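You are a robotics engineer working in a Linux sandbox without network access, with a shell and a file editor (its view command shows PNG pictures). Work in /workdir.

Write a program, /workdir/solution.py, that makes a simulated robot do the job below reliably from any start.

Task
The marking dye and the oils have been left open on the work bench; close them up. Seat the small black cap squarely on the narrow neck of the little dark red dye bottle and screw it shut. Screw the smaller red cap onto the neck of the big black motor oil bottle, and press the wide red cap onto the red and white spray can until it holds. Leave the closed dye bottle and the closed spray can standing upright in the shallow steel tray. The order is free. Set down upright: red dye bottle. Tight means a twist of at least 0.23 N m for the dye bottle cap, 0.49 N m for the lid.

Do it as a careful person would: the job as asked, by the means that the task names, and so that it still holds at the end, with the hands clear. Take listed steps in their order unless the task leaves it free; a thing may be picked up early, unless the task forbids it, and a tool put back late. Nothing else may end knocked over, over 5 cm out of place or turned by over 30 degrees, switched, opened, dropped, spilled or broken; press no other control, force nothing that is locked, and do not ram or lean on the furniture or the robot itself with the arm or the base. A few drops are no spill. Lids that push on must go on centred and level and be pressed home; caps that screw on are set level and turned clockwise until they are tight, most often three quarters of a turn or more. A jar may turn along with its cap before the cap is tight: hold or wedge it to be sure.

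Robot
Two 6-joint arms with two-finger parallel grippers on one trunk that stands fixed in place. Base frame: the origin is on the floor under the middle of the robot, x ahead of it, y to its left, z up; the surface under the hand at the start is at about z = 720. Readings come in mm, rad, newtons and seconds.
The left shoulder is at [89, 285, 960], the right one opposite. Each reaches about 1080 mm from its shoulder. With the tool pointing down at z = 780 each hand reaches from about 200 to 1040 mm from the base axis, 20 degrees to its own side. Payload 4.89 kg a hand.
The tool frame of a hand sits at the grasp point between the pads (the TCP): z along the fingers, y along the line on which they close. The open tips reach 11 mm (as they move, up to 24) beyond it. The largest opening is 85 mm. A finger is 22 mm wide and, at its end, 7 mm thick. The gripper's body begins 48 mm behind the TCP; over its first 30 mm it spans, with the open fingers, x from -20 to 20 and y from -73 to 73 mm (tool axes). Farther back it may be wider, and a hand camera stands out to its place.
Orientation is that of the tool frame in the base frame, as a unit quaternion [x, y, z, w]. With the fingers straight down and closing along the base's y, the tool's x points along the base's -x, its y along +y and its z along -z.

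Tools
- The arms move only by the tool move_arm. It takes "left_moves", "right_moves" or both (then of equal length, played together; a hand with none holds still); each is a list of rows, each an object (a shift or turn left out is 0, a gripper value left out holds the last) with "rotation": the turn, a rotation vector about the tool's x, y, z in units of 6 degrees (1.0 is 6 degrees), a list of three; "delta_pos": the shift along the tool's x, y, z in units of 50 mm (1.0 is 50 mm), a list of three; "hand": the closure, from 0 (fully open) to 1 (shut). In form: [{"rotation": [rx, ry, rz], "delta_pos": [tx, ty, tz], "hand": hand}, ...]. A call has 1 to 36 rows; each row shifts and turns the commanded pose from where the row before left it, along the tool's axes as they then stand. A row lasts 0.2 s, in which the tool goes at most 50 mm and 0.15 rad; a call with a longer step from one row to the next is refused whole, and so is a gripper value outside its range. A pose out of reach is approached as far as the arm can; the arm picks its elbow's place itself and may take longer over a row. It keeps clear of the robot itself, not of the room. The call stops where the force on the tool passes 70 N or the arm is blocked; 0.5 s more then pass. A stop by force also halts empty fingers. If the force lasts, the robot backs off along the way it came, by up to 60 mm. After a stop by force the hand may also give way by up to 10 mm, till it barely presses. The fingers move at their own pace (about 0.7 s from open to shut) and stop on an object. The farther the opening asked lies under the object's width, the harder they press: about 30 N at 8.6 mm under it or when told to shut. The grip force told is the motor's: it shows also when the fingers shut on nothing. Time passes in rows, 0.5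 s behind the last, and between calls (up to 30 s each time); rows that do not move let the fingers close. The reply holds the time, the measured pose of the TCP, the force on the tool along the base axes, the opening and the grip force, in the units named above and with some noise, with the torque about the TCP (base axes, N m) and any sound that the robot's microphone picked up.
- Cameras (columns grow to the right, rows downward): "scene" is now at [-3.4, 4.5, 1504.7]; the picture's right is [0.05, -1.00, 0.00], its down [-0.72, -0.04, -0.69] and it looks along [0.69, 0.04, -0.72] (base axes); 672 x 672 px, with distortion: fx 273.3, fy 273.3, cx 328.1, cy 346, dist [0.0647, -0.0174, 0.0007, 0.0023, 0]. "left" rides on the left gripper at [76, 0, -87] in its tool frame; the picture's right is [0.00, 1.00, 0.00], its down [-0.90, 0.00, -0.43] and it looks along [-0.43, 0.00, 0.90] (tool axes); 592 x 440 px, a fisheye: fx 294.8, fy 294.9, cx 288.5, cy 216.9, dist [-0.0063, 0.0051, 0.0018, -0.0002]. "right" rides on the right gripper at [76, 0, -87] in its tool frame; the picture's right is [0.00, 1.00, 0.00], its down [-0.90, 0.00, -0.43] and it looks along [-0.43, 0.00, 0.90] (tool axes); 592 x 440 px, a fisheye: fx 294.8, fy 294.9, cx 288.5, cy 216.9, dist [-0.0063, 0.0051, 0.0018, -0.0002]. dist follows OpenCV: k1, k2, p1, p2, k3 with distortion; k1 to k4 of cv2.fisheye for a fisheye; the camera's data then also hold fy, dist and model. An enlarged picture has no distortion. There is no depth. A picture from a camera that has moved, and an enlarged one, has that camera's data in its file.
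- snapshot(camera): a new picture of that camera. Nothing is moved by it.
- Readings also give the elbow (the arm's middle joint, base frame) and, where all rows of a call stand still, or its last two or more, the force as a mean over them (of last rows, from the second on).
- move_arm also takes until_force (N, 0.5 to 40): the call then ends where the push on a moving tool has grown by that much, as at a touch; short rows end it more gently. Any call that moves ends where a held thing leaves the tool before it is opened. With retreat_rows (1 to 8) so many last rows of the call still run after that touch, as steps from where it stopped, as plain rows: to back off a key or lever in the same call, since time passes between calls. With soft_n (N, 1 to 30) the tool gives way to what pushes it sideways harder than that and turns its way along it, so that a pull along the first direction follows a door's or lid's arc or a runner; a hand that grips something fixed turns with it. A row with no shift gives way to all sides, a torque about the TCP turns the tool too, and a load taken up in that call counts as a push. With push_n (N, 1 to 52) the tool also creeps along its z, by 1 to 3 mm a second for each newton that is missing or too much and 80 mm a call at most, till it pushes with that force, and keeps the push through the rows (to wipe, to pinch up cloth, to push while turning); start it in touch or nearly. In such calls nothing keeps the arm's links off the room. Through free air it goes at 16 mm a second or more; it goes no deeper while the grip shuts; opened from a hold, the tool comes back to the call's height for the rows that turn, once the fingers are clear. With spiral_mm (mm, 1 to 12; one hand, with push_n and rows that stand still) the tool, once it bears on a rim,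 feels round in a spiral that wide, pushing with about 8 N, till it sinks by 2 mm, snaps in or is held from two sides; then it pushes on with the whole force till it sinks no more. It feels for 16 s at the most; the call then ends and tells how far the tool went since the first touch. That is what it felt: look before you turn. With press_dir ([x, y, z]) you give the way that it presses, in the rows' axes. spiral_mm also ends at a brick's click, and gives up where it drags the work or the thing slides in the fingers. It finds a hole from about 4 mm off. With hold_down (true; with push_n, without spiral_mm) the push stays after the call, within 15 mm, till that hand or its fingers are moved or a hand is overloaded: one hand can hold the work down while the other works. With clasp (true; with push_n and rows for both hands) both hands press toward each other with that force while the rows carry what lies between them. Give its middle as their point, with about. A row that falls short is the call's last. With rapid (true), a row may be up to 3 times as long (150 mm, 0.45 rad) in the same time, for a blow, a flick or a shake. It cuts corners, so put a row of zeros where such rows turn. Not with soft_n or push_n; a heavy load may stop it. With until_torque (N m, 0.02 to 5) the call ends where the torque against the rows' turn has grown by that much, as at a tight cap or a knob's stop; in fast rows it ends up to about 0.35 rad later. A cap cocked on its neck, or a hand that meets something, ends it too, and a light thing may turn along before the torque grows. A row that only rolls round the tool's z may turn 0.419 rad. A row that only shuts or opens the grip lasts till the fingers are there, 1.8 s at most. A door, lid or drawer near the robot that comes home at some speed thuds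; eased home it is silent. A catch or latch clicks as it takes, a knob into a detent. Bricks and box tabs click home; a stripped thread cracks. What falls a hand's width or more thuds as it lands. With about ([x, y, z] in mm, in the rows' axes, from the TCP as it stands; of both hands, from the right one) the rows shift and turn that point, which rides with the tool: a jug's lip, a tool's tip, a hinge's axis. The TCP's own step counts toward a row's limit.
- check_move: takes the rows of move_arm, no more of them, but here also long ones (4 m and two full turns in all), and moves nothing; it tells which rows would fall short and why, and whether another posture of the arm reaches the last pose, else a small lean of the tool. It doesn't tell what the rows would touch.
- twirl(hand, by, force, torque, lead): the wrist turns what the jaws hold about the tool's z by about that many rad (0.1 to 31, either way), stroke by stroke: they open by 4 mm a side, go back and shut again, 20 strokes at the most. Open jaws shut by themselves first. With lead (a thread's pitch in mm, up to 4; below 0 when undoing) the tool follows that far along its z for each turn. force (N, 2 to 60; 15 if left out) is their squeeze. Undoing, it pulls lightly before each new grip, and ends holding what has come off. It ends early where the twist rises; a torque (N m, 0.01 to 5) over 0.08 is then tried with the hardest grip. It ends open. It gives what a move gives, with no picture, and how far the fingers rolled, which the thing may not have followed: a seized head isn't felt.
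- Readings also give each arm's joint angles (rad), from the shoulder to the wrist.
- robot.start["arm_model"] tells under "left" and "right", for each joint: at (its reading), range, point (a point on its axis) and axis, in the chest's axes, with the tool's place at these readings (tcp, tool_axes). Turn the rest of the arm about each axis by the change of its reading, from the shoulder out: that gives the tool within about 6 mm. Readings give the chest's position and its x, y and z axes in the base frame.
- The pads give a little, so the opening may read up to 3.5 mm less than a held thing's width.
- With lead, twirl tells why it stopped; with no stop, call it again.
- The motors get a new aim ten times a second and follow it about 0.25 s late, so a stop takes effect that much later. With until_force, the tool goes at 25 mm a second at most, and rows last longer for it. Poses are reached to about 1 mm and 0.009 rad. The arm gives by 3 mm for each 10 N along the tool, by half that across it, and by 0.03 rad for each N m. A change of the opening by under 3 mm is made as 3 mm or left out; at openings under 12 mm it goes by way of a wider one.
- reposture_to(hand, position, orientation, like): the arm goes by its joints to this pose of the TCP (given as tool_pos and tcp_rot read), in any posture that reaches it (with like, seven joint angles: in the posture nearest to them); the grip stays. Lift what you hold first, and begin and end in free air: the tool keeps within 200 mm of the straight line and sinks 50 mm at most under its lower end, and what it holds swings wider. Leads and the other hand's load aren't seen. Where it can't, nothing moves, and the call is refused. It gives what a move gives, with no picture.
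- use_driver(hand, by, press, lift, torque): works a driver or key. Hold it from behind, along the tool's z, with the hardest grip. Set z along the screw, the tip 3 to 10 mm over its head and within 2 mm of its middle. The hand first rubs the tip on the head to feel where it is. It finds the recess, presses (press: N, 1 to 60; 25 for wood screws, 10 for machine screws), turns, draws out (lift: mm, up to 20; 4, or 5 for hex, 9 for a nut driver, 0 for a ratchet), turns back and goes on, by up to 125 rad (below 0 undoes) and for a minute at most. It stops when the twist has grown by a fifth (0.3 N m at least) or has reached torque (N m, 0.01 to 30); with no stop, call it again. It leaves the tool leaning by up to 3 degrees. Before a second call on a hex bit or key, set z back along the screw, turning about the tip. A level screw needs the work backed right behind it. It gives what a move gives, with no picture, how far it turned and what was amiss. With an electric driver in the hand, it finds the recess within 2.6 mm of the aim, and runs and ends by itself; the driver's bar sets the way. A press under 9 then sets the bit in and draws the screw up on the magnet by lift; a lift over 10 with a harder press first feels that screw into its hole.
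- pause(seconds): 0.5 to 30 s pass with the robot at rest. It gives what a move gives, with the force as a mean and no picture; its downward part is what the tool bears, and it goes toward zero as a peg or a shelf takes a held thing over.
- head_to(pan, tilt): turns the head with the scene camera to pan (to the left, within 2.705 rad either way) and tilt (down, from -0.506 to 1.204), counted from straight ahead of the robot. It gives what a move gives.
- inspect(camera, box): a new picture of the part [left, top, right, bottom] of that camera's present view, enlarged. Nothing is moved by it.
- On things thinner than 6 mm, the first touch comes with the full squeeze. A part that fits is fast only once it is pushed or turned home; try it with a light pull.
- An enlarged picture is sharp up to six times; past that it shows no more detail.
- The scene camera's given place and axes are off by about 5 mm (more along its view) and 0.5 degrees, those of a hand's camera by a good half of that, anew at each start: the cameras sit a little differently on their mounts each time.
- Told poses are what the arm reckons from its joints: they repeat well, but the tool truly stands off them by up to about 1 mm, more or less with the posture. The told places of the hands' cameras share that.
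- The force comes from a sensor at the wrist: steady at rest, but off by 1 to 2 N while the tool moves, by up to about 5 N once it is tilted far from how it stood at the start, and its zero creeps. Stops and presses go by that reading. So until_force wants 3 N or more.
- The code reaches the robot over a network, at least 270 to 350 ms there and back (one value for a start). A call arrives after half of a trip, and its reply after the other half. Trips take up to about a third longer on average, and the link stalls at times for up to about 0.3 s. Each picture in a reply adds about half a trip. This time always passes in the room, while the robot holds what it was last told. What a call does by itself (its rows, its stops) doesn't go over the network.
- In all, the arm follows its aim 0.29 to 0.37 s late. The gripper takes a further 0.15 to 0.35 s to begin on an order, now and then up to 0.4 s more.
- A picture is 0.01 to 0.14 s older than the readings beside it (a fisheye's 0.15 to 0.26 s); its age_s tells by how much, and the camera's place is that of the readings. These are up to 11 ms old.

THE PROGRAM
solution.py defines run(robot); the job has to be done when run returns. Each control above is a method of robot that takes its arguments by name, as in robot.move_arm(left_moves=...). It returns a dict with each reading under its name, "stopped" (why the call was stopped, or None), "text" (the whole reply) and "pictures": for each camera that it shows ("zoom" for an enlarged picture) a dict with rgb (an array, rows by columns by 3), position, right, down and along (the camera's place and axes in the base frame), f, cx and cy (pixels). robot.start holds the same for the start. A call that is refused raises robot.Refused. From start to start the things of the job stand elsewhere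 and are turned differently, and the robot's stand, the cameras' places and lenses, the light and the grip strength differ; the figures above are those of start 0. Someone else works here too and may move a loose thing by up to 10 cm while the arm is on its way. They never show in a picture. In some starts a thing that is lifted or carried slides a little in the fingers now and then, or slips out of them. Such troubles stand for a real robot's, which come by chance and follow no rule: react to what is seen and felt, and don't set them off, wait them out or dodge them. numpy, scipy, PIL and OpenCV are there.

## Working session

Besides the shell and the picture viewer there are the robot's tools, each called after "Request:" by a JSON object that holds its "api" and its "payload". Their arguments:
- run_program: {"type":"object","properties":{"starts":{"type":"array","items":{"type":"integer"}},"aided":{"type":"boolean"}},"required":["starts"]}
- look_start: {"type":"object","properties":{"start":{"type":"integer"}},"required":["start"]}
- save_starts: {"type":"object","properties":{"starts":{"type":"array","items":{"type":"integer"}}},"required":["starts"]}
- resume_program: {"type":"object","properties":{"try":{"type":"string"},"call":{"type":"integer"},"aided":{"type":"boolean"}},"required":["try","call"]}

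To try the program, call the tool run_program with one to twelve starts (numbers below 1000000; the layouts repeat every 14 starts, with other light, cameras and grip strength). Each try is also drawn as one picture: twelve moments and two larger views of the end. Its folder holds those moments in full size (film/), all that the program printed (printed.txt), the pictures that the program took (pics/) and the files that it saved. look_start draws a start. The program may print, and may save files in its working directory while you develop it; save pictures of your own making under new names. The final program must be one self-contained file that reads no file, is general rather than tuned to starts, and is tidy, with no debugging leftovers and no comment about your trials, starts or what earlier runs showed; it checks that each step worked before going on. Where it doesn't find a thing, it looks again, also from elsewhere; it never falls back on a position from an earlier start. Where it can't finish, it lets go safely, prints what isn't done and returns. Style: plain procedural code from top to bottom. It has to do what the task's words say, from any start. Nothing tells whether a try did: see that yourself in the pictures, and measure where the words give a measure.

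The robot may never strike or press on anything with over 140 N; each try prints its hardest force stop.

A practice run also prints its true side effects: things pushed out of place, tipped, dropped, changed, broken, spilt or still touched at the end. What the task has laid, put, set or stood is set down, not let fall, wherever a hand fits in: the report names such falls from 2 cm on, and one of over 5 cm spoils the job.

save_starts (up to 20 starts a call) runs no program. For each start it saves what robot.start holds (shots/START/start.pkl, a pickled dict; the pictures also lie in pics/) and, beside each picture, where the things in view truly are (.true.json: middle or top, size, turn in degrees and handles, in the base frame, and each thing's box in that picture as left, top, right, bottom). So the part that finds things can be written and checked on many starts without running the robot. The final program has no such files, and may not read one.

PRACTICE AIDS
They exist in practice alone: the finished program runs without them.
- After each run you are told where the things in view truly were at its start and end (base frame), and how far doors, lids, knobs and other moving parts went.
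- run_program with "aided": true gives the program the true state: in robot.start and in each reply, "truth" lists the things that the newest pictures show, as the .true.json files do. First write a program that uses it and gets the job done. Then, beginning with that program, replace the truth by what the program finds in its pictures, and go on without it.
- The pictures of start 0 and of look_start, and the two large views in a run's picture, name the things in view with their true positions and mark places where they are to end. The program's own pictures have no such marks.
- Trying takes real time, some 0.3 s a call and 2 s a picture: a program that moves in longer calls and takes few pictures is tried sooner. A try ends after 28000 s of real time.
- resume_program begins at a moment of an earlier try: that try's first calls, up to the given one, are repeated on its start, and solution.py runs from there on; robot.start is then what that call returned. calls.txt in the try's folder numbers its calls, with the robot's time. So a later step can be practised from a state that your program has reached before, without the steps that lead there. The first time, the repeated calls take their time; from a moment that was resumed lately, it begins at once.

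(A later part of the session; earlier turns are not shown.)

```bash
cd /workdir; cat src/f_job.py
```

```text
# ---------------------------------------------------------------- gripping

def grip_at(pose, name):
    """How a hand at that pose holds the thing: its foot and the balls that cover it, in the tool's axes."""
    axes, radius = tool_axes(pose), WIDTH[name] / 2
    foot = axes.T @ (foot_of(name) - pose[:3]) * [1, 0, 1]
    heights = np.linspace(radius * 0.6, max(BULK[name][-1][0] - radius * 0.6, radius * 0.6), 5)
    load = [(*(foot + z * axes[2]), radius + 2) for z in heights]
    return {'name': name, 'foot': foot, 'height': pose[2] - BENCH, 'yaw': pose[3], 'tilt': pose[4], 'load': load}


def pose_with(grip, foot, yaw):
    """The pose that brings the foot of the gripped thing to that point."""
    pose = np.array([*foot, yaw, grip['tilt']])
    pose[:3] -= tool_axes(pose) @ grip['foot']
    return pose


def foot_in(hand, grip):
    return reading(hand, 'tool_pos') + measured_axes(hand) @ grip['foot']


def settled(hand, what):
    call('pause', seconds=0.6)
    return reading(hand, what)


def is_gripping(hand, name):
    """Whether the fingers press on something as wide as that thing; the can's thin cap gives a little."""
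    short = WIDTH[name] - settled(hand, 'gripper_width')
    return -3 < short < (11 if name == 'can cap' else 5) and reading(hand, 'grip_force') > 3


def close_on(hand, name, opening=0.0):
    set_opening(hand, opening)
    return is_gripping(hand, name)


def note_grip(hand, name):
    """From here on the thing goes with the hand that has closed on it; return its grip."""
    grip = grip_at(pose_of(hand), name)
    state['held'] = (hand, grip, foot_of(name))
    del state['places'][name]
    return grip


def check_grip(hand, grip):
    if not is_gripping(hand, grip['name']):
        raise RuntimeError(f"the {grip['name']} has slipped")


def let_go(hand, opening, then):
    state['held'] = None
    set_opening(hand, opening)
    glide(hand, then, step=20.0)


# ---------------------------------------------------------------- putting a cap on

def cap_opening(cap):
    return min(85.0, WIDTH[cap] + 20)


def cap_grasps(hand, cap):
    poses = np.vstack([fan(foot_of(cap, TIP_HEIGHT[cap] + 7 + 10 * abs(np.sin(np.radians(tilt)))), [tilt],
                           (0, 0, tip_reach(WIDTH[cap]) - 7)) for tilt in (0, -7, 7, -14, 14, -22, 22, -30, 30)])
    stages = [raised(poses, 70), raised(poses, 35), poses]
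    return stages, merit(hand, stages, cap_opening(cap), [cap], alone=True)


def cap_seats(hand, grip, vessel):
    poses = np.array([pose_with(grip, foot_of(vessel, SEATED[vessel]), yaw) for yaw in YAWS])
    stages = [raised(poses, HEIGHT[vessel] - SEATED[vessel] + 35), poses]
    return stages, merit(hand, stages, cap_opening(vessel + ' cap'), [vessel], alone=True)


def hand_for_cap(vessel):
    cap, scores = vessel + ' cap', {}
    upright = {'foot': np.array([0, 0, tip_reach(WIDTH[cap]) + TIP_HEIGHT[cap]]), 'tilt': 0.0}
    for hand in SIDE:
        stages, gaps = cap_grasps(hand, cap)
        scores[hand] = min((gaps - 0.4 * np.abs(stages[0][:, 4])).max(), cap_seats(hand, upright, vessel)[1].max())
        scores[hand] -= 0.01 * np.linalg.norm(foot_of(vessel) - shoulder(hand))
    return max(scores, key=scores.get)


def pick_cap(hand, cap):
    set_opening(hand, cap_opening(cap))
    locate(hand, cap)
    stages, gaps = cap_grasps(hand, cap)
    above, _, grasp = go_to_best(hand, stages, gaps, 0.4 * np.abs(stages[0][:, 4]))
    confirm(hand, cap)
    glide(hand, raised(grasp, HEIGHT[cap] + 4), step=20.0)
    blocked = feel(hand, grasp, 6.0) and pose_of(hand)[2] > grasp[2] + 2.5
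    if blocked or not close_on(hand, cap, WIDTH[cap] - 6 if cap == 'can cap' else 0):
        let_go(hand, cap_opening(cap), above)
        raise RuntimeError(f'the {cap} was missed')
    grip = note_grip(hand, cap)
    glide(hand, above, step=10.0)
    check_grip(hand, grip)
    return grip


def force_after_rise(hand, by):
    """Draw the hand up a little and read the upward force; readings after like moves compare best."""
    play(hand, [{'delta_pos': (measured_axes(hand)[2] * by / 4 / 50).tolist()}] * 4)
    return settled(hand, 'ft_force')[2]


def holds_in_pull(hand, free):
    """Draw the cap up a little; if it takes up the vessel's weight, set it back and return True."""
    pull = free - force_after_rise(hand, 0.3 * (settled(hand, 'ft_force')[2] - free) + 4.5)
    if pull > 0.7:
        pull = np.median([pull, free - force_after_rise(hand, 1.5), free - force_after_rise(hand, 1.5)])
    if pull > 1.2:
        feel(hand, raised(pose_of(hand), -14), pull + 3, step=2.0)
    return pull > 1.2


def press_home(hand, free):
    """Press the cap on the can, harder if need be; return whether it holds."""
    set_opening(hand, 0)
    for force in (24.0, 34.0):
        play(hand, [{}] * 10, push_n=force, press_dir=(-measured_axes(hand)[2]).tolist())
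        if holds_in_pull(hand, free):
            return True
    return False


def lower_cap(hand, grip, vessel, yaw, offset, hover):
    """Lower the cap, offset from the vessel's middle, until it touches."""
    settle(hand, pose_with(grip, foot_of(vessel, hover) + [*offset, 0.0], yaw))
    check_grip(hand, grip)
    if not feel(hand, pose_with(grip, foot_of(vessel, SEATED[vessel] - 20) + [*offset, 0.0], yaw), 4.0, step=1.6):
        raise RuntimeError(f'the cap did not meet the {vessel}')


def find_neck(hand, grip, vessel, yaw, free):
    """Try the likeliest spots on the bottle's mouth until the cap sinks over the neck or holds on it.

    The cap may have slid along the fingers, so the first touch is off centre, to learn the mouth's height.
    """
    offsets = grid(3.6, 0.3)
    chance = np.exp(-(offsets ** 2).sum(axis=1) / 2.6)
    offset, hover, touches = 2.8 * tool_axes(pose_of(hand))[:2, 1], HEIGHT[vessel] + 14, []
    for _ in range(25):
        lower_cap(hand, grip, vessel, yaw, offset, hover)
        *tried, height = foot_in(hand, grip) - foot_of(vessel)
        if (touches and height < min(*touches[-2:], HEIGHT[vessel] + 4) - 10) or holds_in_pull(hand, free):
            return True
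        touches.append(height)
        chance *= 0.1 + ramp(np.linalg.norm(offsets - tried, axis=1), 0.5, 1.3)
        offset, hover = offsets[chance.argmax()], max(height, HEIGHT[vessel]) + 4
        glide(hand, raised(pose_of(hand), foot_of(vessel, hover)[2] - foot_in(hand, grip)[2]), step=15.0)
    return False


def seat_cap(hand, grip, vessel):
    """Bring the cap over the vessel and get it on; return the pose to withdraw to."""
    locate(hand, vessel, grip['load'])
    stages, gaps = cap_seats(hand, grip, vessel)
    above, _ = go_to_best(hand, stages, gaps, 0.06 * np.abs(wrapped(stages[0][:, 3] - grip['yaw'])), grip['load'])
    free = np.mean([force_after_rise(hand, 1.5) for _ in range(3)])
    if vessel == 'can':
        lower_cap(hand, grip, vessel, above[3], (0.0, 0.0), HEIGHT[vessel] + 14)
        seated = press_home(hand, free)
    else:
        seated = find_neck(hand, grip, vessel, above[3], free)
    if not seated:
        glide(hand, above, step=15.0)
        raise RuntimeError(f'the cap would not go on the {vessel}')
    state['places'][vessel][:2] = foot_in(hand, grip)[:2]
    return above


def put_cap_on(vessel):
    hand, cap = hand_for_cap(vessel), vessel + ' cap'
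    park(OTHER[hand])
    above = seat_cap(hand, pick_cap(hand, cap), vessel)
    state['closed'].add(vessel)
    let_go(hand, cap_opening(cap), above)


# ---------------------------------------------------------------- screwing a cap tight

def side_grasps(hand, name, heights, tilts):
    """Ways to take a bottle or the can by its body, with their gaps."""
    if name == 'oil':
        yaws = place_of(name)[2] + np.arange(-360.0, 361.0, 180.0)
        poses = np.array([[*foot_of(name, z), yaw, tilt] for yaw in yaws for tilt in tilts for z in heights])
        poses[:, :2] -= 36.0 * unit(tool_axes(poses)[:, :2, 2])
    else:
        poses = np.vstack([fan(foot_of(name, z), tilts, (0, 0, 7)) for z in heights])
    stages = [backed(poses, 70.0), backed(poses, 35.0), poses]
    return stages, merit(hand, stages, 85.0, [name], alone=True)


def take_hold(hand, name, stages):
    if feel(hand, stages[-1], 6.0, step=5.0) or not close_on(hand, name):
        let_go(hand, 85, stages[0])
        raise RuntimeError(f'the {name} was missed')


def tightening_plans(vessel):
    """Pairs of hands at work, best first: (score, turning hand, its first pose, its stroke, the other's stages)."""
    cap, plans = vessel + ' cap', []
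    turns = fan(foot_of(vessel, SEATED[vessel] + TIP_HEIGHT[cap]), [0], (0, 0, tip_reach(WIDTH[cap])))
    for hand, helper in OTHER.items():
        room = merit(hand, [turns, raised(turns, 45)], WIDTH[cap] + 14, [vessel], alone=True)
        centres, radii, _ = arm_balls(hand, turns, WIDTH[cap] + 14)
        stages, gaps = side_grasps(helper, vessel, *HOLDS[vessel])
        for k in np.flatnonzero(gaps > max(NARROW, gaps.max() - 15)):
            theirs, their_radii, _ = arm_balls(helper, np.array([stages[0][k], stages[2][k]]), 85.0)
            free = np.minimum(room, gap_between(centres, radii, np.vstack(theirs), np.tile(their_radii, 2)))
            for count in (5, 10, 15, 28):
                least = np.lib.stride_tricks.sliding_window_view(free, count + 1).min(axis=1)
                gap, first = min(gaps[k], least.max()), turns[least.argmax() + count]
                if gap > NARROW:
                    plans.append((gap + 0.25 * count, hand, first, 10.0 * count, [poses[k] for poses in stages]))
    return sorted(plans, key=lambda plan: -plan[0])


def workable_plan(vessel):
    plans = tightening_plans(vessel)
    for _, hand, first, stroke, stages in plans[:4] + plans[4:100:6]:
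        if route(OTHER[hand], stages[0], PARKED[OTHER[hand]], other_pose=first)[0] > NARROW:
            return hand, first, stroke, stages
    raise RuntimeError(f'there is no room for both hands at the {vessel} bottle')


def roll(hand, by, pace, **options):
    """Turn clockwise about the fingers, following the thread; return the angle turned and any stop."""
    start, count = pose_of(hand)[3], int(np.ceil(by / pace))
    row = {'rotation': [0, 0, by / count / 6], 'delta_pos': [0, 0, by / count / 360 * THREAD_PITCH / 50]}
    stopped = play(hand, [row] * count, **options)
    return start - pose_of(hand)[3], stopped


def turn_until_tight(hand, vessel, first, stroke, slack):
    """Turn the gripped cap stroke by stroke, in small steps once it is snug; return the greatest twist."""
    cap, turned, twist, snug = vessel + ' cap', 0.0, 0.0, False
    for _ in range(60):
        left = stroke - (first[3] - pose_of(hand)[3])
        if left < 8:
            set_opening(hand, WIDTH[cap] + 14)
            glide(hand, np.append(pose_of(hand)[:3], first[3:]))
            if not close_on(hand, cap):
                break
        elif snug:
            turned += roll(hand, 4.0, 2.0)[0]
            twist = max(twist, settled(hand, 'torque')[2] - slack)
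        else:
            angle, snug = roll(hand, left, 5.0, until_torque=0.12)
            turned += angle
        if twist > 1.45 * TIGHT[vessel] or turned > 720:
            break
    return twist


def screw_tight(vessel):
    def room():
        return max([plan[0] for plan in tightening_plans(vessel)], default=0.0)
    cap, opening = vessel + ' cap', WIDTH[vessel + ' cap'] + 14
    if vessel == 'dye' and room() < 12:
        move_aside(vessel, room)
    measure(workable_plan(vessel)[0], vessel)
    hand, first, stroke, stages = workable_plan(vessel)
    helper = OTHER[hand]
    park(helper)
    set_opening(hand, opening)
    travel(hand, raised(first, 45))
    confirm(hand, vessel)
    if feel(hand, first, 5.0) or not close_on(hand, cap):
        let_go(hand, opening, raised(first, 45))
        raise RuntimeError(f'the {cap} was missed')
    slack = settled(hand, 'torque')[2]
    try:
        set_opening(helper, 85)
        travel(helper, stages[0])
        take_hold(helper, vessel, stages)
        twist = turn_until_tight(hand, vessel, first, stroke, slack)
        set_opening(hand, opening)
        let_go(helper, 85, stages[0])
        park(helper)
    finally:
        let_go(hand, opening, raised(pose_of(hand), 45))
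    if twist < 1.2 * TIGHT[vessel]:
        raise RuntimeError(f'the {cap} took a twist of only {twist:.2f} N m')


# ---------------------------------------------------------------- carrying

def set_downs(hand, grip, spots):
    poses = np.array([pose_with(grip, spot, yaw) for spot in spots for yaw in YAWS])
    stages, spared = [raised(poses, LIFT), poses, backed(poses, 35.0), backed(poses, 70.0)], ['tray', grip['name']]
    opening = min(85.0, WIDTH[grip['name']] + 14)
    return stages, np.minimum(merit(hand, stages, opening, spared, alone=True),
                              merit(hand, [poses], opening, spared, grip['load'], alone=True))


def carrying_plan(hand, name, spots):
    """The roomiest way to take the thing to one of the spots, as (gap, height, tilt, yaw) of the grasp."""
    best, other_pose = (-np.inf, *CARRIES[name][0], 0.0), PARKED[OTHER[hand]]
    for rank, (height, tilt) in enumerate(CARRIES[name]):
        stages, gaps = side_grasps(hand, name, [height], [tilt])
        grip = grip_at(stages[-1][0], name)
        downs, down_gaps = set_downs(hand, grip, spots)
        pairs = np.minimum.outer(gaps, down_gaps) - 0.01 * np.abs(np.subtract.outer(stages[0][:, 3], downs[0][:, 3]))
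        take, put = np.unravel_index(pairs.argmax(), pairs.shape)
        gap = pairs[take, put]
        if gap - rank > max(best[0], 0):
            start = raised(stages[-1][take], LIFT)
            gap = min(gap, route(hand, downs[0][put], start, [name], grip['load'], other_pose)[0] + 3)
        best = max(best, (gap - rank, height, tilt, stages[0][take, 3]))
    return best


def red_strip(hand, grip, lowest):
    """How red the hand's camera sees a strip up the held thing's near side, one row for each mm."""
    foot, tcp = foot_in(hand, grip), reading(hand, 'tool_pos')
    picture = zoom(hand, tcp, 0.75)
    near = unit((picture['position'] - foot) * [1, 1, 0])
    turn = np.linspace(-0.4, 0.4, 9)[:, None]
    arc = WIDTH[grip['name']] / 2 * (np.cos(turn) * near + np.sin(turn) * np.cross(UP, near))
    heights = np.arange(lowest, round(grip['height']) + 35)[:, None, None]
    return sample(picture['reddish'], pixels_of(picture, foot + arc + heights * UP))


def slide_in(hand, grip):
    """How far the bottle or the can has slid down in the fingers since they closed on it."""
    return 60 - cv2.matchTemplate(red_strip(hand, grip, -70), grip['strip'], cv2.TM_SQDIFF).argmin()


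def lift(hand, name):
    """Lift the bottle or the can a little at a time, looking whether it comes along; return its grip."""
    start, grip = pose_of(hand), note_grip(hand, name)
    grip['strip'] = red_strip(hand, grip, -10)
    for height in np.linspace(0, LIFT, 9)[1:]:
        glide(hand, raised(start, height), step=5.0)
        check_grip(hand, grip)
        if slide_in(hand, grip) > 13:
            raise RuntimeError(f'the {name} has slid down in the fingers')
    return grip


def touch_down(hand, grip):
    feel(hand, raised(pose_of(hand), BENCH - 25 - foot_in(hand, grip)[2]), 5.0)


def leave_standing(hand, grip):
    state['places'][grip['name']] = np.array([*foot_in(hand, grip)[:2], 0.0])
    let_go(hand, min(85.0, WIDTH[grip['name']] + 14), backed(pose_of(hand), 70.0))


def carry(hand, name, spots):
    """Take the dye bottle or the can by its body and stand it on one of the spots, the first if it can."""
    set_opening(hand, 85)
    measure(hand, name)
    _, height, tilt, yaw = carrying_plan(hand, name, spots)
    stages, gaps = side_grasps(hand, name, [height], [tilt])
    stages = go_to_best(hand, stages, gaps, 0.1 * np.abs(stages[0][:, 3] - yaw))
    confirm(hand, name)
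    take_hold(hand, name, stages)
    grip = lift(hand, name)
    rank = np.repeat(np.arange(len(spots)), len(YAWS))
    above = go_to_best(hand, *set_downs(hand, grip, spots), 4.0 * rank, grip['load'])[0]
    check_grip(hand, grip)
    touch_down(hand, grip)
    if foot_in(hand, grip)[2] - slide_in(hand, grip) > spots[0][2] + 10:
        glide(hand, above, step=10.0)
        raise RuntimeError(f'something is in the way under the {name}')
    leave_standing(hand, grip)
    confirm(hand, name)


def move_aside(name, worth):
    """Stand the thing on a bare part of the bench where the next step is worth more than here."""
    places, home, spots = state['places'], place_of(name), []
    for spot in state['bare']:
        if all(prism_distance(spot, places[other], BULK[other][0]) > 55 for other in places if other != name):
            places[name] = np.array([*spot[:2], 0.0])
            spots.append((worth(), spot))
    places[name] = home
    spots = [spot for value, spot in sorted(spots, key=lambda s: -s[0])[:4] if value > worth() + 3]
    if spots:
        gap, hand = max((carrying_plan(hand, name, spots)[0], hand) for hand in SIDE)
        if gap > NARROW:
            carry(hand, name, spots)


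def landing_room(name, spot):
    grips = [grip_at(fan(foot_of(name, height), [tilt], (0, 0, 7))[0], name) for height, tilt in CARRIES[name][:2]]
    return max(set_downs('left', grip, [spot])[1].max() for grip in grips)


def tray_spot(name):
    """The end of the tray that has room for this thing and leaves the most for the other."""
    other, places, yaw = 'dye' if name == 'can' else 'can', state['places'], np.radians(place_of('tray')[2])
    ends = [foot_of('tray', TRAY_FLOOR) + 58.0 * end * np.array([np.cos(yaw), np.sin(yaw), 0.0]) for end in (-1, 1)]
    home, rooms = place_of(name), []
    for spot, rest in (ends, ends[::-1]):
        rooms.append(landing_room(name, spot))
        if other in places and not in_tray(other):
            places[name] = np.array([*spot[:2], 0.0])
            rooms[-1] = min(rooms[-1], landing_room(other, rest))
            places[name] = home
    return ends[int(np.argmax(rooms))]


def stand_in_tray(name):
    def room():
        return carrying_plan('left', name, spots)[0]
    park('right')
    locate_tray()
    if in_tray(name):
        view_from('left', foot_of(name, 0.7 * HEIGHT[name]), (15, 0, -15), 260.0)
        confirm('left', name)
    else:
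        spots = [tray_spot(name)]
        if room() < 8:
            move_aside(name, room)
        carry('left', name, spots)
        locate_tray()
    if not in_tray(name):
        raise RuntimeError(f'the {name} is not in the tray')
    state['stowed'].add(name)


# ---------------------------------------------------------------- the job

def recover():
    """Put down whatever a hand still holds, then open and withdraw both hands."""
    if state['held']:
        hand, grip, home = state['held']
        if is_gripping(hand, grip['name']) and np.linalg.norm((foot_in(hand, grip) - home)[:2]) > 10:
            attempt(go_to_best, hand, *set_downs(hand, grip, [home]), 0.0, grip['load'])
        if reading(hand, 'gripper_width') > 10 and reading(hand, 'grip_force') > 3:
            touch_down(hand, grip)
            leave_standing(hand, grip)
        else:
            state['places'][grip['name']] = np.array([*foot_in(hand, grip)[:2], 0.0])
            let_go(hand, 85, backed(pose_of(hand), 50.0))
    for hand in SIDE:
        set_opening(hand, 85)
    for hand in sorted(SIDE, key=lambda hand: -abs(pose_of(hand)[4])):
        park(hand)


def note_bare_spots():
    """Where the caps and the can stood, and between them, the bench will be bare."""
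    row = [foot_of(name) for name in ('dye cap', 'oil cap', 'can cap', 'can') if name in state['places']]
    state['bare'] = row + [(a + b) / 2 for a, b in zip(row, row[1:])]


def persevere(step, name):
    """Look the bench over and do the step, afresh after each mishap; return whether it was done."""
    for _ in range(6):
        attempt(survey)
        if not state['bare']:
            note_bare_spots()
        if attempt(step, name):
            return True
        attempt(recover)
    return False


def run(robot):
    state.update(robot=robot, reply=robot.start, places={}, closed=set(), stowed=set(), bare=[], held=None)
    call('head_to', pan=0.0, tilt=0.95)
    state['lenses'] = {**robot.start['pictures'], 'scene': call('snapshot', camera='scene')['pictures']['scene']}
    steps = [('press the cap on the spray can', put_cap_on, 'can'),
             ('set the cap on the oil bottle', put_cap_on, 'oil'),
             ('set the cap on the dye bottle', put_cap_on, 'dye'),
             ('stand the spray can in the tray', stand_in_tray, 'can'),
             ('screw the dye bottle shut', screw_tight, 'dye'),
             ('stand the dye bottle in the tray', stand_in_tray, 'dye'),
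             ('screw the oil bottle shut', screw_tight, 'oil')]
    given_up = set()
    for words, step, name in steps:
        if name in given_up or not persevere(step, name):
            given_up.add(name)
            print('Not done:', words)
    attempt(recover)
```

```bash
cd /workdir; cat src/d_see.py src/e_look.py
```

```text
# ---------------------------------------------------------------- finding things in a picture

def pixels_of(picture, points):
    rays = points - picture['position']
    depth = np.maximum(rays @ picture['along'], 1.0)
    return np.stack([picture['cx'] + picture['f'] * (rays @ picture['right']) / depth,
                     picture['cy'] + picture['f'] * (rays @ picture['down']) / depth], axis=-1).astype(np.float32)


def sample(image, pixels):
    return cv2.remap(image, pixels, None, cv2.INTER_LINEAR)


def ramp(values, low, high):
    return np.clip((values - low) / (high - low), 0, 1)


def study(picture, point):
    """Add maps of the colours and of the edges' directions, as sharp as 2 mm at that point."""
    blur = max(1.0, 1.8 * picture['f'] / ((point - picture['position']) @ picture['along']))
    image = picture['rgb'].astype(np.float32)
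    pixels = image[::6, ::6].reshape(-1, 3)
    bright = np.argsort(pixels.min(axis=1))[int(0.7 * len(pixels)):int(0.95 * len(pixels))]
    image /= np.median(pixels[bright], axis=0) + 1
    r, g, b = np.moveaxis(cv2.GaussianBlur(image, (0, 0), 0.6 * blur), 2, 0)
    light, tint, blue = (r + g + b) / 3, (r - g) / (r + g + 0.05), (b - g) / (b + g + 0.05)
    picture['reddish'] = reddish = ramp(tint, 0.05, 0.12) * ramp((g - b) / (np.abs(r - g) + 0.02), 0.45, 0.25)
    picture['neutral'] = neutral = ramp(np.abs(tint), 0.1, 0.05)
    picture['red'] = reddish * np.maximum(ramp(tint, 0.27, 0.38), ramp(light, 0.42, 0.55))
    picture['maroon'] = reddish * ramp(tint, 0.38, 0.3)
    picture['black'] = neutral * ramp(light, 0.8, 0.5)
    picture['steel'] = neutral * ramp(blue, 0.0, 0.025)
    picture['bench'] = ramp(blue, 0.025, 0.01) * ramp(light, 0.3, 0.45)
    down, right = np.gradient(cv2.GaussianBlur(np.log(image + 0.1), (0, 0), 0.6 * blur) * blur, axis=(0, 1))
    edges = np.stack([right ** 2 - down ** 2, 2 * right * down, right ** 2 + down ** 2], axis=2).mean(axis=3)
    edges = cv2.GaussianBlur(edges, (0, 0), 0.7 * blur)
    picture['edges'] = edges / (edges[..., 2:] + 0.04 * np.sqrt(edges[..., 2:]) + 1e-9)
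    picture['edges'][..., 2] = 0.0  # the credit for an edge of any direction, given only where the view is blocked
    return picture


def section(level, yaw, count=32):
    """Points at even steps round a level section, and the direction along it at each."""
    height, length, width, corner = level if len(level) == 4 else (level[0], *[level[1]] * 3)
    turn = (np.arange(65) + 0.5) * np.pi / 32
    rim = np.sign(np.cos(turn)) * (length - corner) + 1j * np.sign(np.sin(turn)) * (width - corner)
    rim += corner * np.exp(1j * turn)
    way = np.append(0, np.cumsum(np.abs(np.diff(rim))))
    rim = np.interp((np.arange(count) + 0.5) * way[-1] / count, way, rim) * np.exp(1j * np.radians(yaw))
    points = np.stack([rim.real, rim.imag, np.full(count, BENCH + height)], axis=1)
    return points, unit(np.roll(points, -1, axis=0) - np.roll(points, 1, axis=0))


def outline(picture, shape, place, count=48):
    """Points along the thing's outline, counted from its foot, and the direction along it at each."""
    corners = np.vstack([section(level, place[2], 96)[0] for level in shape])
    rays = corners + [*place[:2], 0.0] - picture['position']
    view = unit(rays.mean(axis=0))
    across = unit(np.cross(view, picture['down']))
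    axes = np.stack([across, np.cross(view, across)])
    flat = (rays @ axes.T) / (rays @ view)[:, None]
    loop = cv2.convexHull((1000 * flat).astype(np.float32), returnPoints=False)[:, 0]
    loop = np.append(loop, loop[0])
    steps = np.diff(flat[loop], axis=0)
    way = np.append(0, np.cumsum(np.linalg.norm(steps, axis=1)))
    marks = (np.arange(count) + 0.5) * way[-1] / count
    along = unit(steps[np.searchsorted(way, marks) - 1])
    points = np.stack([np.interp(marks, way, corners[loop, k]) for k in range(3)], axis=1)
    return points, along @ axes


def edge_match(picture, feet, points, along):
    """How well edges in the picture follow the closed line of points, in all of its parts, for each foot."""
    tangents = np.diff(pixels_of(picture, feet.mean(axis=0) + np.array([points, points + along])), axis=0)[0] @ [1, 1j]
    twice = -(tangents / (np.abs(tangents) + 1e-9)) ** 2
    edges = sample(picture['edges'], pixels_of(picture, feet + points))
    agreement = edges[..., 0] * twice.real + edges[..., 1] * twice.imag + edges[..., 2]
    parts = agreement.reshape(len(feet), 8, -1).mean(axis=2)
    return np.exp(np.log(np.maximum(parts, 0) + 0.1).mean(axis=1)) - 0.1


def likeness(picture, look, place, shifts):
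    """How well the picture shows a thing of that look at each shift from the place, from 0 to 1."""
    feet = np.c_[shifts + place[:2], np.zeros(len(shifts))][:, None]
    edges, paints = [edge_match(picture, feet, *outline(picture, LOOKS[look]['body'], place))], []
    for level in LOOKS[look].get('rims', ()):
        points, along = section(level, place[2])
        edges.append(edge_match(picture, feet, points, along))
    for colour, slope, level in LOOKS[look]['paint']:
        points, along = section(level, place[2], 16)
        facing = np.cross(along, UP) * np.cos(np.radians(slope)) + UP * np.sin(np.radians(slope))
        seen = (facing * unit(picture['position'] - points - [*place[:2], 0.0])).sum(axis=1) > 0.25
        if seen.sum() > 1:
            paints.append(sample(picture[colour], pixels_of(picture, feet + points[seen])).mean(axis=1))
    if not paints:
        return np.zeros(len(shifts))
    return np.mean(edges, axis=0) * np.sqrt(np.mean(paints, axis=0) * (0.1 + 0.9 * np.min(paints, axis=0)))


def grid(reach, step):
    line = np.arange(-reach, reach + step / 2, step)
    return np.stack(np.meshgrid(line, line), axis=-1).reshape(-1, 2)


def best_near(picture, look, place, reach, step, turns):
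    shifts, best = grid(reach, step), (-1.0, place)
    for turn in turns if look in ('oil', 'closed oil', 'tray') else [0.0]:
        scores = likeness(picture, look, place + [0, 0, turn], shifts)
        if scores.max() > best[0]:
            best = (scores.max(), place + np.append(shifts[scores.argmax()], turn))
    return best


def find(picture, look, spots, reach=32):
    """The best match for a thing of that look within reach of the spots, as (likeness, place)."""
    seeds = [best_near(picture, look, np.array([x, y, 0.0]), reach, 4, range(0, 180, 10)) for x, y in spots]
    found = []
    for _, place in sorted(seeds, key=lambda seed: -seed[0])[:5]:
        _, place = best_near(picture, look, place, 4, 2, (-6, -3, 0, 3, 6))
        found.append(best_near(picture, look, place, 2, 1, (-2, -1, 0, 1, 2)))
    return max(found, key=lambda match: match[0])


def centre_of_rings(picture, look, place):
    """The point, near the place, about which a round thing seen from above is most nearly round."""
    height, inner, outer = LOOKS[look]['rings']
    radii = np.arange(inner, outer, 0.2)[:, None]
    turn = np.linspace(0, 2 * np.pi, 90, endpoint=False)
    rings = np.stack(np.broadcast_arrays(radii * np.cos(turn), radii * np.sin(turn), BENCH + height), axis=-1)
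    image = picture['rgb'].astype(np.float32)
    logs = cv2.GaussianBlur(np.log(image + 0.05 * image.mean()), (0, 0), 1.2)

    def roundness(centre):
        steps = np.diff(sample(logs, pixels_of(picture, rings + [*centre, 0.0])), axis=0)
        return ((steps / (np.abs(steps) + 0.05)).mean(axis=1) ** 2).sum()
    centre = place[:2]
    for reach, step in ((3.0, 0.5), (0.4, 0.1)):
        centre = max(centre + grid(reach, step), key=roundness)
    return np.append(centre, place[2])


# ---------------------------------------------------------------- looking

def look_of(name):
    return 'closed ' + name if name in state['closed'] else name


def place_of(name):
    if name not in state['places']:
        raise RuntimeError(f'the {name} has not been found')
    return state['places'][name]


def foot_of(name, height=0.0):
    return np.array([*place_of(name)[:2], BENCH + height])


def zoom(camera, point, spread):
    """A studied, enlarged picture about the point, reaching that many rad to each side."""
    lens = state['lenses'][camera]
    if camera == 'scene':
        ray = np.array([lens['right'], lens['down'], lens['along']]) @ (point - lens['position'])
    else:
        ray = CAMERA_AXES @ (measured_axes(camera).T @ (point - reading(camera, 'tool_pos')) - CAMERA_ON_TOOL)
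    off = np.arctan2(np.hypot(ray[0], ray[1]), ray[2])
    middle = [lens['cx'], lens['cy']] + lens['f'] * (np.tan(off) if camera == 'scene' else off) * unit(ray[:2])
    size = np.array(lens['rgb'].shape[1::-1])
    half = min(spread * lens['f'], size.min() / 2)
    middle = np.clip(middle, half, size - half)
    box = [int(edge) for edge in (*(middle - half), *(middle + half))]
    return study(dict(call('inspect', camera=camera, box=box)['pictures']['zoom']), point)


def view_from(hand, point, tilts, distance):
    """Bring the hand's camera that far from the point, facing it as steeply as it can."""
    poses = fan(point, tilts, CAMERA_ON_TOOL + distance * CAMERA_AXES[2])
    set_opening(hand, 85)
    go_to_best(hand, [poses], merit(hand, [poses], 85.0), -0.2 * poses[:, 4])


def views(with_head):
    """Pictures of the bench, each with the spots that it covers: from the head, then from either hand."""
    def spots(near, far, right, left):
        return [(x, y) for x in range(near, far, 64) for y in range(right, left, 64)]
    park('right')
    park('left')
    if with_head:
        yield zoom('scene', np.array([430.0, -20.0, 760.0]), 0.58), spots(190, 720, -460, 420)
        yield zoom('scene', np.array([850.0, 180.0, 720.0]), 0.3), spots(620, 1060, -10, 380)
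    for hand, x, y in (('left', 350, 220), ('right', 350, -30), ('right', 350, -280), ('left', 810, 180)):
        point = np.array([x, y, 780.0])
        view_from(hand, point, (25, 10, -5), 520.0)
        yield zoom(hand, point, 0.7), spots(x - 192, x + 257, y - 192, y + 193)
        park(hand)


def search(names, with_head):
    """Look for the things in one view after another; return those that turn up somewhere new."""
    places, missing, new = state['places'], list(names), []
    for picture, spots in views(with_head) if missing else ():
        for name in [name for name in missing if name != 'tray' or spots[0][0] > 600]:
            sure = 0.5 if name == 'tray' else 0.4
            if name in places:
                score, place = find(picture, look_of(name), [places[name][:2]], 20)
                if score > sure and np.linalg.norm(place[:2] - places[name][:2]) < 25:
                    missing.remove(name)
                    continue
            score, place = find(picture, look_of(name), spots)
            if score > sure:
                places[name] = place
                missing.remove(name)
                new.append(name)
        if not missing:
            break
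    return new


def survey():
    """Find all that is still to be handled and measure what is new; search again for what was mistaken."""
    places = state['places']
    names = [name for name in ('oil', 'can', 'dye') if name not in state['stowed']]
    names += [name + ' cap' for name in names if name not in state['closed']] + ([] if state['stowed'] else ['tray'])
    for with_head in (True, False):
        near = [name for name in search(names, with_head) if name != 'tray' and places[name][0] < 700]
        names = [name for name in near if not attempt(measure, 'left' if places[name][1] > 0 else 'right', name)]


def locate(hand, name, load=()):
    """Measure the thing's place from straight above, and again with the hand turned round.

    The error in the camera's mount turns with the hand and so drops out.
    """
    look, opening = look_of(name), float(reading(hand, 'gripper_width'))
    first, second = np.nonzero(np.abs(np.abs(np.subtract.outer(YAWS, YAWS)) - 135) <= 45)
    for _ in range(3):
        top = foot_of(name, LOOKS[look]['rings'][0])
        views = [fan(foot_of(name, HEIGHT[name] + height), [0], CAMERA_ON_TOOL) for height in (190, 260, 340)]
        rooms = [merit(hand, [poses], opening, (), load) for poses in views]
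        stages = [np.vstack([poses[which] for poses in views]) for which in (first, second)]
        gaps = np.concatenate([np.minimum(room[first], room[second]) for room in rooms])
        cost = 0.05 * (stages[0][:, 2] - np.abs(stages[0][:, 3] - stages[1][:, 3]))
        seen, turns = [], []
        for pose in go_to_best(hand, stages, gaps, cost, load):
            travel(hand, pose, load)
            picture = zoom(hand, top, 0.42)
            score, place = find(picture, look, [top[:2]], 24)
            if score < 0.3:
                score, place = find(picture, look, top[:2] + grid(48, 48), 24)
                if score < 0.45:
                    raise RuntimeError(f'the {name} is not where it was')
            state['places'][name] = place = centre_of_rings(picture, look, place)
            if np.linalg.norm(place[:2] - top[:2]) > 12:
                break
            seen.append(place[0] + 1j * place[1])
            turns.append(np.exp(1j * np.radians(pose[3])))
        else:
            centre = (seen[0] * turns[1] - seen[1] * turns[0]) / (turns[1] - turns[0])
            place[:2] = centre.real, centre.imag
            return
    raise RuntimeError(f'the {name} could not be measured')


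def measure(hand, name):
    """Clear the way and locate the thing with that hand, or with the other if it stands far over on its side."""
    looker = hand if SIDE[hand] * foot_of(name)[1] > -200 else OTHER[hand]
    park(OTHER[looker])
    locate(looker, name)
    park(OTHER[hand])


def locate_tray():
    """Measure the tray's place with the left hand's camera, allowing for what stands in it."""
    places, point = state['places'], foot_of('tray', 22)
    view_from('left', point, (15, 0, -15), 330.0)
    picture = zoom('left', point, 0.6)
    for name in filter(in_tray, ('can', 'dye')):
        height, radius = BULK[name][-1][0], WIDTH[name] / 2 + 3
        points, _ = outline(picture, [(0, radius), (height, radius)], places[name])
        hidden = pixels_of(picture, points + foot_of(name, -BENCH)).astype(np.int32)
        cv2.fillConvexPoly(picture['edges'], hidden, (0.0, 0.0, 0.4))
        cv2.fillConvexPoly(picture['steel'], hidden, 0.8)
    score, place = find(picture, 'tray', point[:2] + grid(64, 64), 40)
    if score < 0.33:
        raise RuntimeError('the tray is not where it was')
    shift = place[:2] - places['tray'][:2]
    places['tray'] = place
    for name in state['stowed'] if np.linalg.norm(shift) > 15 else ():
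        places[name][:2] += shift


def in_tray(name):
    places = state['places']
    return name in places and prism_distance(foot_of(name, -50), places['tray'], BULK['tray'][0]) < 8 - WIDTH[name] / 2


def confirm(hand, name):
    """Make sure that the thing stands upright just ahead of the hand, on the bench or on the tray's floor."""
    point = foot_of(name, 0.7 * HEIGHT[name])
    picture = zoom(hand, point, 0.7)
    levels = [dict(picture, position=picture['position'] - floor * UP) for floor in (-3.0, 0.0, TRAY_FLOOR, 7.0)]
    if max(find(level, look_of(name), [point[:2]], 4)[0] for level in levels) < 0.3:
        raise RuntimeError(f'the {name} is not standing where it should')
```

```bash
cd /workdir; cat dev/t7.py; echo ------; cat dev/lifts.py; echo -----; cat dev/hook.py; echo -----; cat dev/sum.py; echo ----; cat dev/mk.sh; ls runs/034_start100 | head -30
```

```text
import pickle
exec(''.join(open(f).read() for f in ('src/a_head.py','src/b_arm.py','src/c_move.py','src/d_see.py')))
P = pickle.load(open('runs/029_start32/p.pkl','rb')) + pickle.load(open('runs/030_start32/p.pkl','rb'))
np.set_printoptions(precision=2, suppress=True, linewidth=200)
S = np.arange(-6, 61, 2)
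for p in P:
    p = study(dict(p), p['foot'] + 80 * UP); out = []
    for look in (('closed can', 'can') if p['name'] == 'can' else ('closed dye',)):
        sc = np.array([likeness(dict(p, position=p['position'] + (s + BENCH - p['foot'][2]) * UP), look, np.array([*p['foot'][:2], 0.0]), grid(2, 1)).max() for s in S])
        out.append('%s %3d %.2f (at0 %.2f)' % (look, S[sc.argmax()], sc.max(), sc[3]))
    def strip(p, hs):
        near = unit((p['position'] - p['foot']) * [1, 1, 0]); side = np.cross(UP, near); r = WIDTH[p['name']] / 2
        pts = p['foot'] + hs[:, None, None] * UP + r * (np.cos(A)[:, None] * near + np.sin(A)[:, None] * side)
        return sample(p['reddish'], pixels_of(p, pts))
    A = np.linspace(-0.4, 0.4, 9); top = p['tcp'][2] - p['foot'][2] + 35
    if p['s'] == 0: ref = strip(p, np.arange(-10, top)); n = len(ref)
    m = cv2.matchTemplate(strip(p, top + 6 - np.arange(n + 66)[::-1]), ref, cv2.TM_SQDIFF)[::-1, 0] / 9
    print(p['name'], '%4.0f %3d |' % (p['tilt'], p['s']), *out, '| strip', m.argmin() - 6, '%.1f at0 %.1f' % (m.min(), m[6]))
------
# replays the slide measure on the saved pictures of each lift
import sys,glob,json
exec(''.join(open(f).read() for f in ('src/a_head.py','src/b_arm.py','src/c_move.py','src/d_see.py')))
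def lifts(d):
    T=[float(l.split()[1]) for l in open(d+'/calls.txt') if 'inspect' in l]; F=sorted(glob.glob(d+'/pics/*_zoom.png'),key=lambda f:int(f.split('/')[-1].split('_')[0]))
    J=[json.load(open(f[:-4]+'.json')) for f in F]; out=[]; cur=[]
    for i in range(1,len(J)):
        dp=np.subtract(J[i]['position'],J[i-1]['position'])
        if np.abs(dp-[0,0,15]).max()<4 and T[i]-T[i-1]<9:
            if not cur: cur=[i-1]
            cur.append(i)
        elif cur: out.append(cur); cur=[]
    return [[(T[i],F[i],J[i]) for i in c] for c in out]
if __name__=='__main__':
    for d in sys.argv[1:]:
        print(d)
        for c in lifts(d): print('  t%.0f'%c[0][0],'z%.0f'%c[0][2]['position'][2],'along z %.2f'%c[0][2]['along'][2],'stages',len(c)-1,c[0][1].split('/')[-1][:-9],c[-1][1].split('/')[-1][:-9])
-----


# ---- dev hooks
import builtins, pickle, time
_log = open('log.txt', 'w'); np.set_printoptions(precision=1, suppress=True, linewidth=200)
def log(*a): builtins.print('%4.0f' % state['reply']['time_s'], *a, file=_log, flush=True)
def print(*a): log('PRINT', *a); builtins.print(*a)
TRUE = {}
def key_of(t):
    if t['name'] == 'lid': return 'can cap' if max(t['size']) > 60 else 'oil cap'
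    return {'dye bottle cap':'dye cap','marking dye bottle':'dye','motor oil bottle':'oil','steel parts tray':'tray','penetrating oil can':'can'}.get(t['name'])
_call = call
def call(control, **a):
    r = _call(control, **a)
    for t in r.get('truth') or []:
        k = key_of(t)
        if k and 'centre' in t:
            if k in TRUE and np.linalg.norm(np.subtract(t['centre'][:2], TRUE[k]['centre'][:2])) > 8 and k in state['places'] and np.linalg.norm(state['places'][k][:2] - t['centre'][:2]) > 8 and k[:3] not in state['closed'] - {k}: log('MOVED', k, TRUE[k]['centre'], t['centre'], t['tilt'])
            TRUE[k] = t
    if r.get('heard'): log('heard', r['heard'])
    if r.get('stopped') and not ('until_force' in a or 'until_torque' in a): log('STOP', r['stopped'][:100])
    if r.get('stopped') and 'left the tool' in r['stopped']: log('LEFT', r['stopped'][:100])
    return r
def hs(h): return '%s %s F%s w%.1f g%.0f' % (h[0], pose_of(h), reading(h, 'ft_force'), reading(h, 'gripper_width'), reading(h, 'grip_force'))
def wrap(name, after):
    f = globals()[name]
    def g(*a, **k):
        r = f(*a, **k); after(r, *a, **k); return r
    g.__name__ = name; globals()[name] = g
def err(n): return (state['places'][n][:2] - TRUE[n]['centre'][:2]) if n in TRUE and n in state['places'] else ''
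SC = []
wrap('find', lambda r, p, look, spots, reach=32: SC.append('%s%s %.2f' % (look, '*' * (len(spots) > 1), r[0])))
def sc(): s = ', '.join(SC); SC.clear(); return s
wrap('locate', lambda r, h, n, load=(): log('locate', h[0], n, state['places'][n], 'err', err(n), 'z%.0f' % pose_of(h)[2], sc()))
wrap('locate_tray', lambda r: log('tray', state['places']['tray'], 'err', err('tray'), sc()))
wrap('confirm', lambda r, h, n: log('confirm', max(sc().split(', ')[-4:])))
wrap('lower_cap', lambda r, h, g, v, *a: log('touch', v, foot_in(h, g) - foot_of(v) - [0, 0, SEATED[v]], 'tilt', TRUE[v + ' cap']['tilt'] if v + ' cap' in TRUE else ''))
wrap('survey', lambda r: log('survey', sc()))
wrap('feel', lambda r, h, goal, force, step=4.0: log('feel', r, hs(h), 'short %.1f' % np.linalg.norm(goal[:3] - pose_of(h)[:3])))
wrap('is_gripping', lambda r, h, n: log('grip', n, r, hs(h)))
_settled = settled
def settled(h, w):
    r = _settled(h, w); state['last'] = r; return r
RISES = []
wrap('force_after_rise', lambda r, h, by: RISES.append(r))
wrap('holds_in_pull', lambda r, h, free: (log('pull', r, '%.1f' % (free - RISES[-1]), free - np.array(RISES), hs(h)), RISES.clear()))
STRIP = []
def _strip(r, h, g, low):
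    if low == -10: STRIP[:] = [r]
    else:
        m = cv2.matchTemplate(r, STRIP[0], cv2.TM_SQDIFF)[:, 0] / 9; log('strip', 60 - m.argmin(), '%.1f %.1f' % (m.min(), m[60]), hs(h))
wrap('red_strip', _strip)
wrap('roll', lambda r, h, by, pace, **o: by > 5 and log('roll %.0f' % r[0], bool(r[1])))
wrap('turn_until_tight', lambda r, h, v, first, stroke, slack: log('twist %.2f' % r, v, 'slack %.2f' % slack, 'stroke', stroke, hs(h)))
wrap('attempt', lambda r, step, *a: (not r or step.__name__ not in ('survey', 'recover', 'measure')) and log('==', step.__name__, *a, r, '' if r else sc()))
wrap('run', lambda r, robot: log('END', {k: (t['centre'], t['tilt']) for k, t in TRUE.items()}))
LAST = {}
_call2 = call
def call(control, **a):
    r = _call2(control, **a)
    if state.get('held') and r.get('truth'):
        hand, grip, _ = state['held']
        for t in r['truth']:
            if key_of(t) == grip['name'] and 'centre' in t:
                rel = measured_axes(hand).T @ (np.array(t['centre']) - reading(hand, 'tool_pos'))
                if LAST.get('g') is not grip: LAST.update(g=grip, rel=grip['foot'] + t['size'][2] / 2 * tool_axes(np.array([0, 0, 0, 0, grip['tilt']]))[2])
                if np.abs(rel - LAST['rel']).max() > 2.5:
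                    log('SLID', grip['name'], rel - LAST['rel'], 'tilt', t['tilt'], hs(hand)); LAST.update(rel=rel)
    return r
-----
import sys,re,glob,numpy as np
for d in sys.argv[1:]:
    L=open(d+'/log.txt').read().splitlines(); lo={}; errs=[]; tw=[]; pulls=[]; odd=[]
    for l in L:
        w=l.split()
        if len(w)<2: continue
        if w[1] in('locate','survey','confirm','tray'):
            for n,s in re.findall(r'([a-z][a-z ]*\*?) (\d\.\d\d)',l[5+len(w[1]):]):
                k=w[1][0]; lo[k]=min(lo.get(k,(9,'')),(float(s),n.strip()))
        if w[1]=='locate':
            m=re.search(r'err \[\s*(\S+)\s+(\S+?)\s*\]',l)
            if m: errs.append(np.hypot(float(m[1]),float(m[2])))
        if w[1]=='touch': pulls.append(w[2][0]+'%.0f'%float(l.split(']')[0].split()[-1]))
        if w[1]=='pull' and (w[2]=='True' or float(w[3])>0.9): pulls.append('(%s)'%w[3])
        if w[1]=='twist': tw.append(w[2])
        if w[1] in('FAULT','PRINT','MOVED','STOP','LEFT','SLID') or (w[1]=='==' and 'False' in l) or (w[1]=='heard' and 'snap' not in l) or (w[1]=='grip' and 'False' in l) or (w[1]=='survey' and '*' in l): odd.append(l[:150])
    seats=sum(1 for l in L if ' feel ' in l)
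    print(d[5:],'t',L[-1].split()[0],'err%.1f'%max(errs,default=0),'tw',*tw,'pulls',' '.join(pulls),'low','; '.join(k+':%s %.2f'%v[::-1] for k,v in lo.items()))
    for l in odd: print('    ',l)
----
cd /workdir; cat src/a_head.py src/b_arm.py src/c_move.py src/d_see.py src/e_look.py src/f_job.py $@ > solution.py
calls.txt
film
film.png
pics
printed.txt
solution.py
```

```bash
cd /workdir; cat runs/034_start103/printed.txt | head -40; wc -l runs/034_start103/calls.txt; grep -n "left the tool" runs/03[2-4]_*/calls.txt | cut -c1-260; head -5 runs/034_start103/calls.txt | cut -c1-300; python dev/lifts.py runs/034_start103 runs/034_start100 runs/034_start104 runs/034_start106
```

```text
stand_in_tray: the left hand was stopped: stopped in row 13 (left hand): the held thing left the tool; the commanded pose is now the measured one
stand_in_tray: the can is not where it was
stand_in_tray: the can is not where it was
stand_in_tray: the can is not where it was
stand_in_tray: the can is not where it was
stand_in_tray: the can is not where it was
Not done: stand the spray can in the tray
screw_tight: the oil was missed
886 runs/034_start103/calls.txt
1 1.3 s head_to
2 1.7 s snapshot
3 2.2 s check_move
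4 4.9 s move_arm
5 5.2 s check_move
runs/034_start103
  t561 z808 along z -0.08 stages 8 328 353
  t1216 z807 along z -0.33 stages 8 760 784
runs/034_start100
  t544 z932 along z -0.81 stages 2 331 337
  t616 z810 along z -0.08 stages 1 372 375
  t688 z932 along z -0.80 stages 3 411 420
  t770 z932 along z -0.80 stages 2 456 462
  t846 z933 along z -0.80 stages 3 498 507
  t927 z932 along z -0.80 stages 6 542 561
  t1147 z808 along z -0.33 stages 2 657 663
  t1221 z808 along z -0.34 stages 1 701 704
  t1290 z807 along z -0.33 stages 8 741 765
runs/034_start104
  t581 z810 along z -0.08 stages 1 348 351
  t653 z932 along z -0.81 stages 3 387 397
  t738 z933 along z -0.80 stages 4 433 445
  t824 z933 along z -0.81 stages 3 481 490
  t910 z932 along z -0.80 stages 3 525 535
  t991 z933 along z -0.80 stages 3 570 579
  t1203 z807 along z -0.34 stages 8 675 699
runs/034_start106
  t558 z810 along z -0.08 stages 2 337 344
  t640 z810 along z -0.08 stages 8 383 408
  t887 z808 along z -0.34 stages 8 513 538
```

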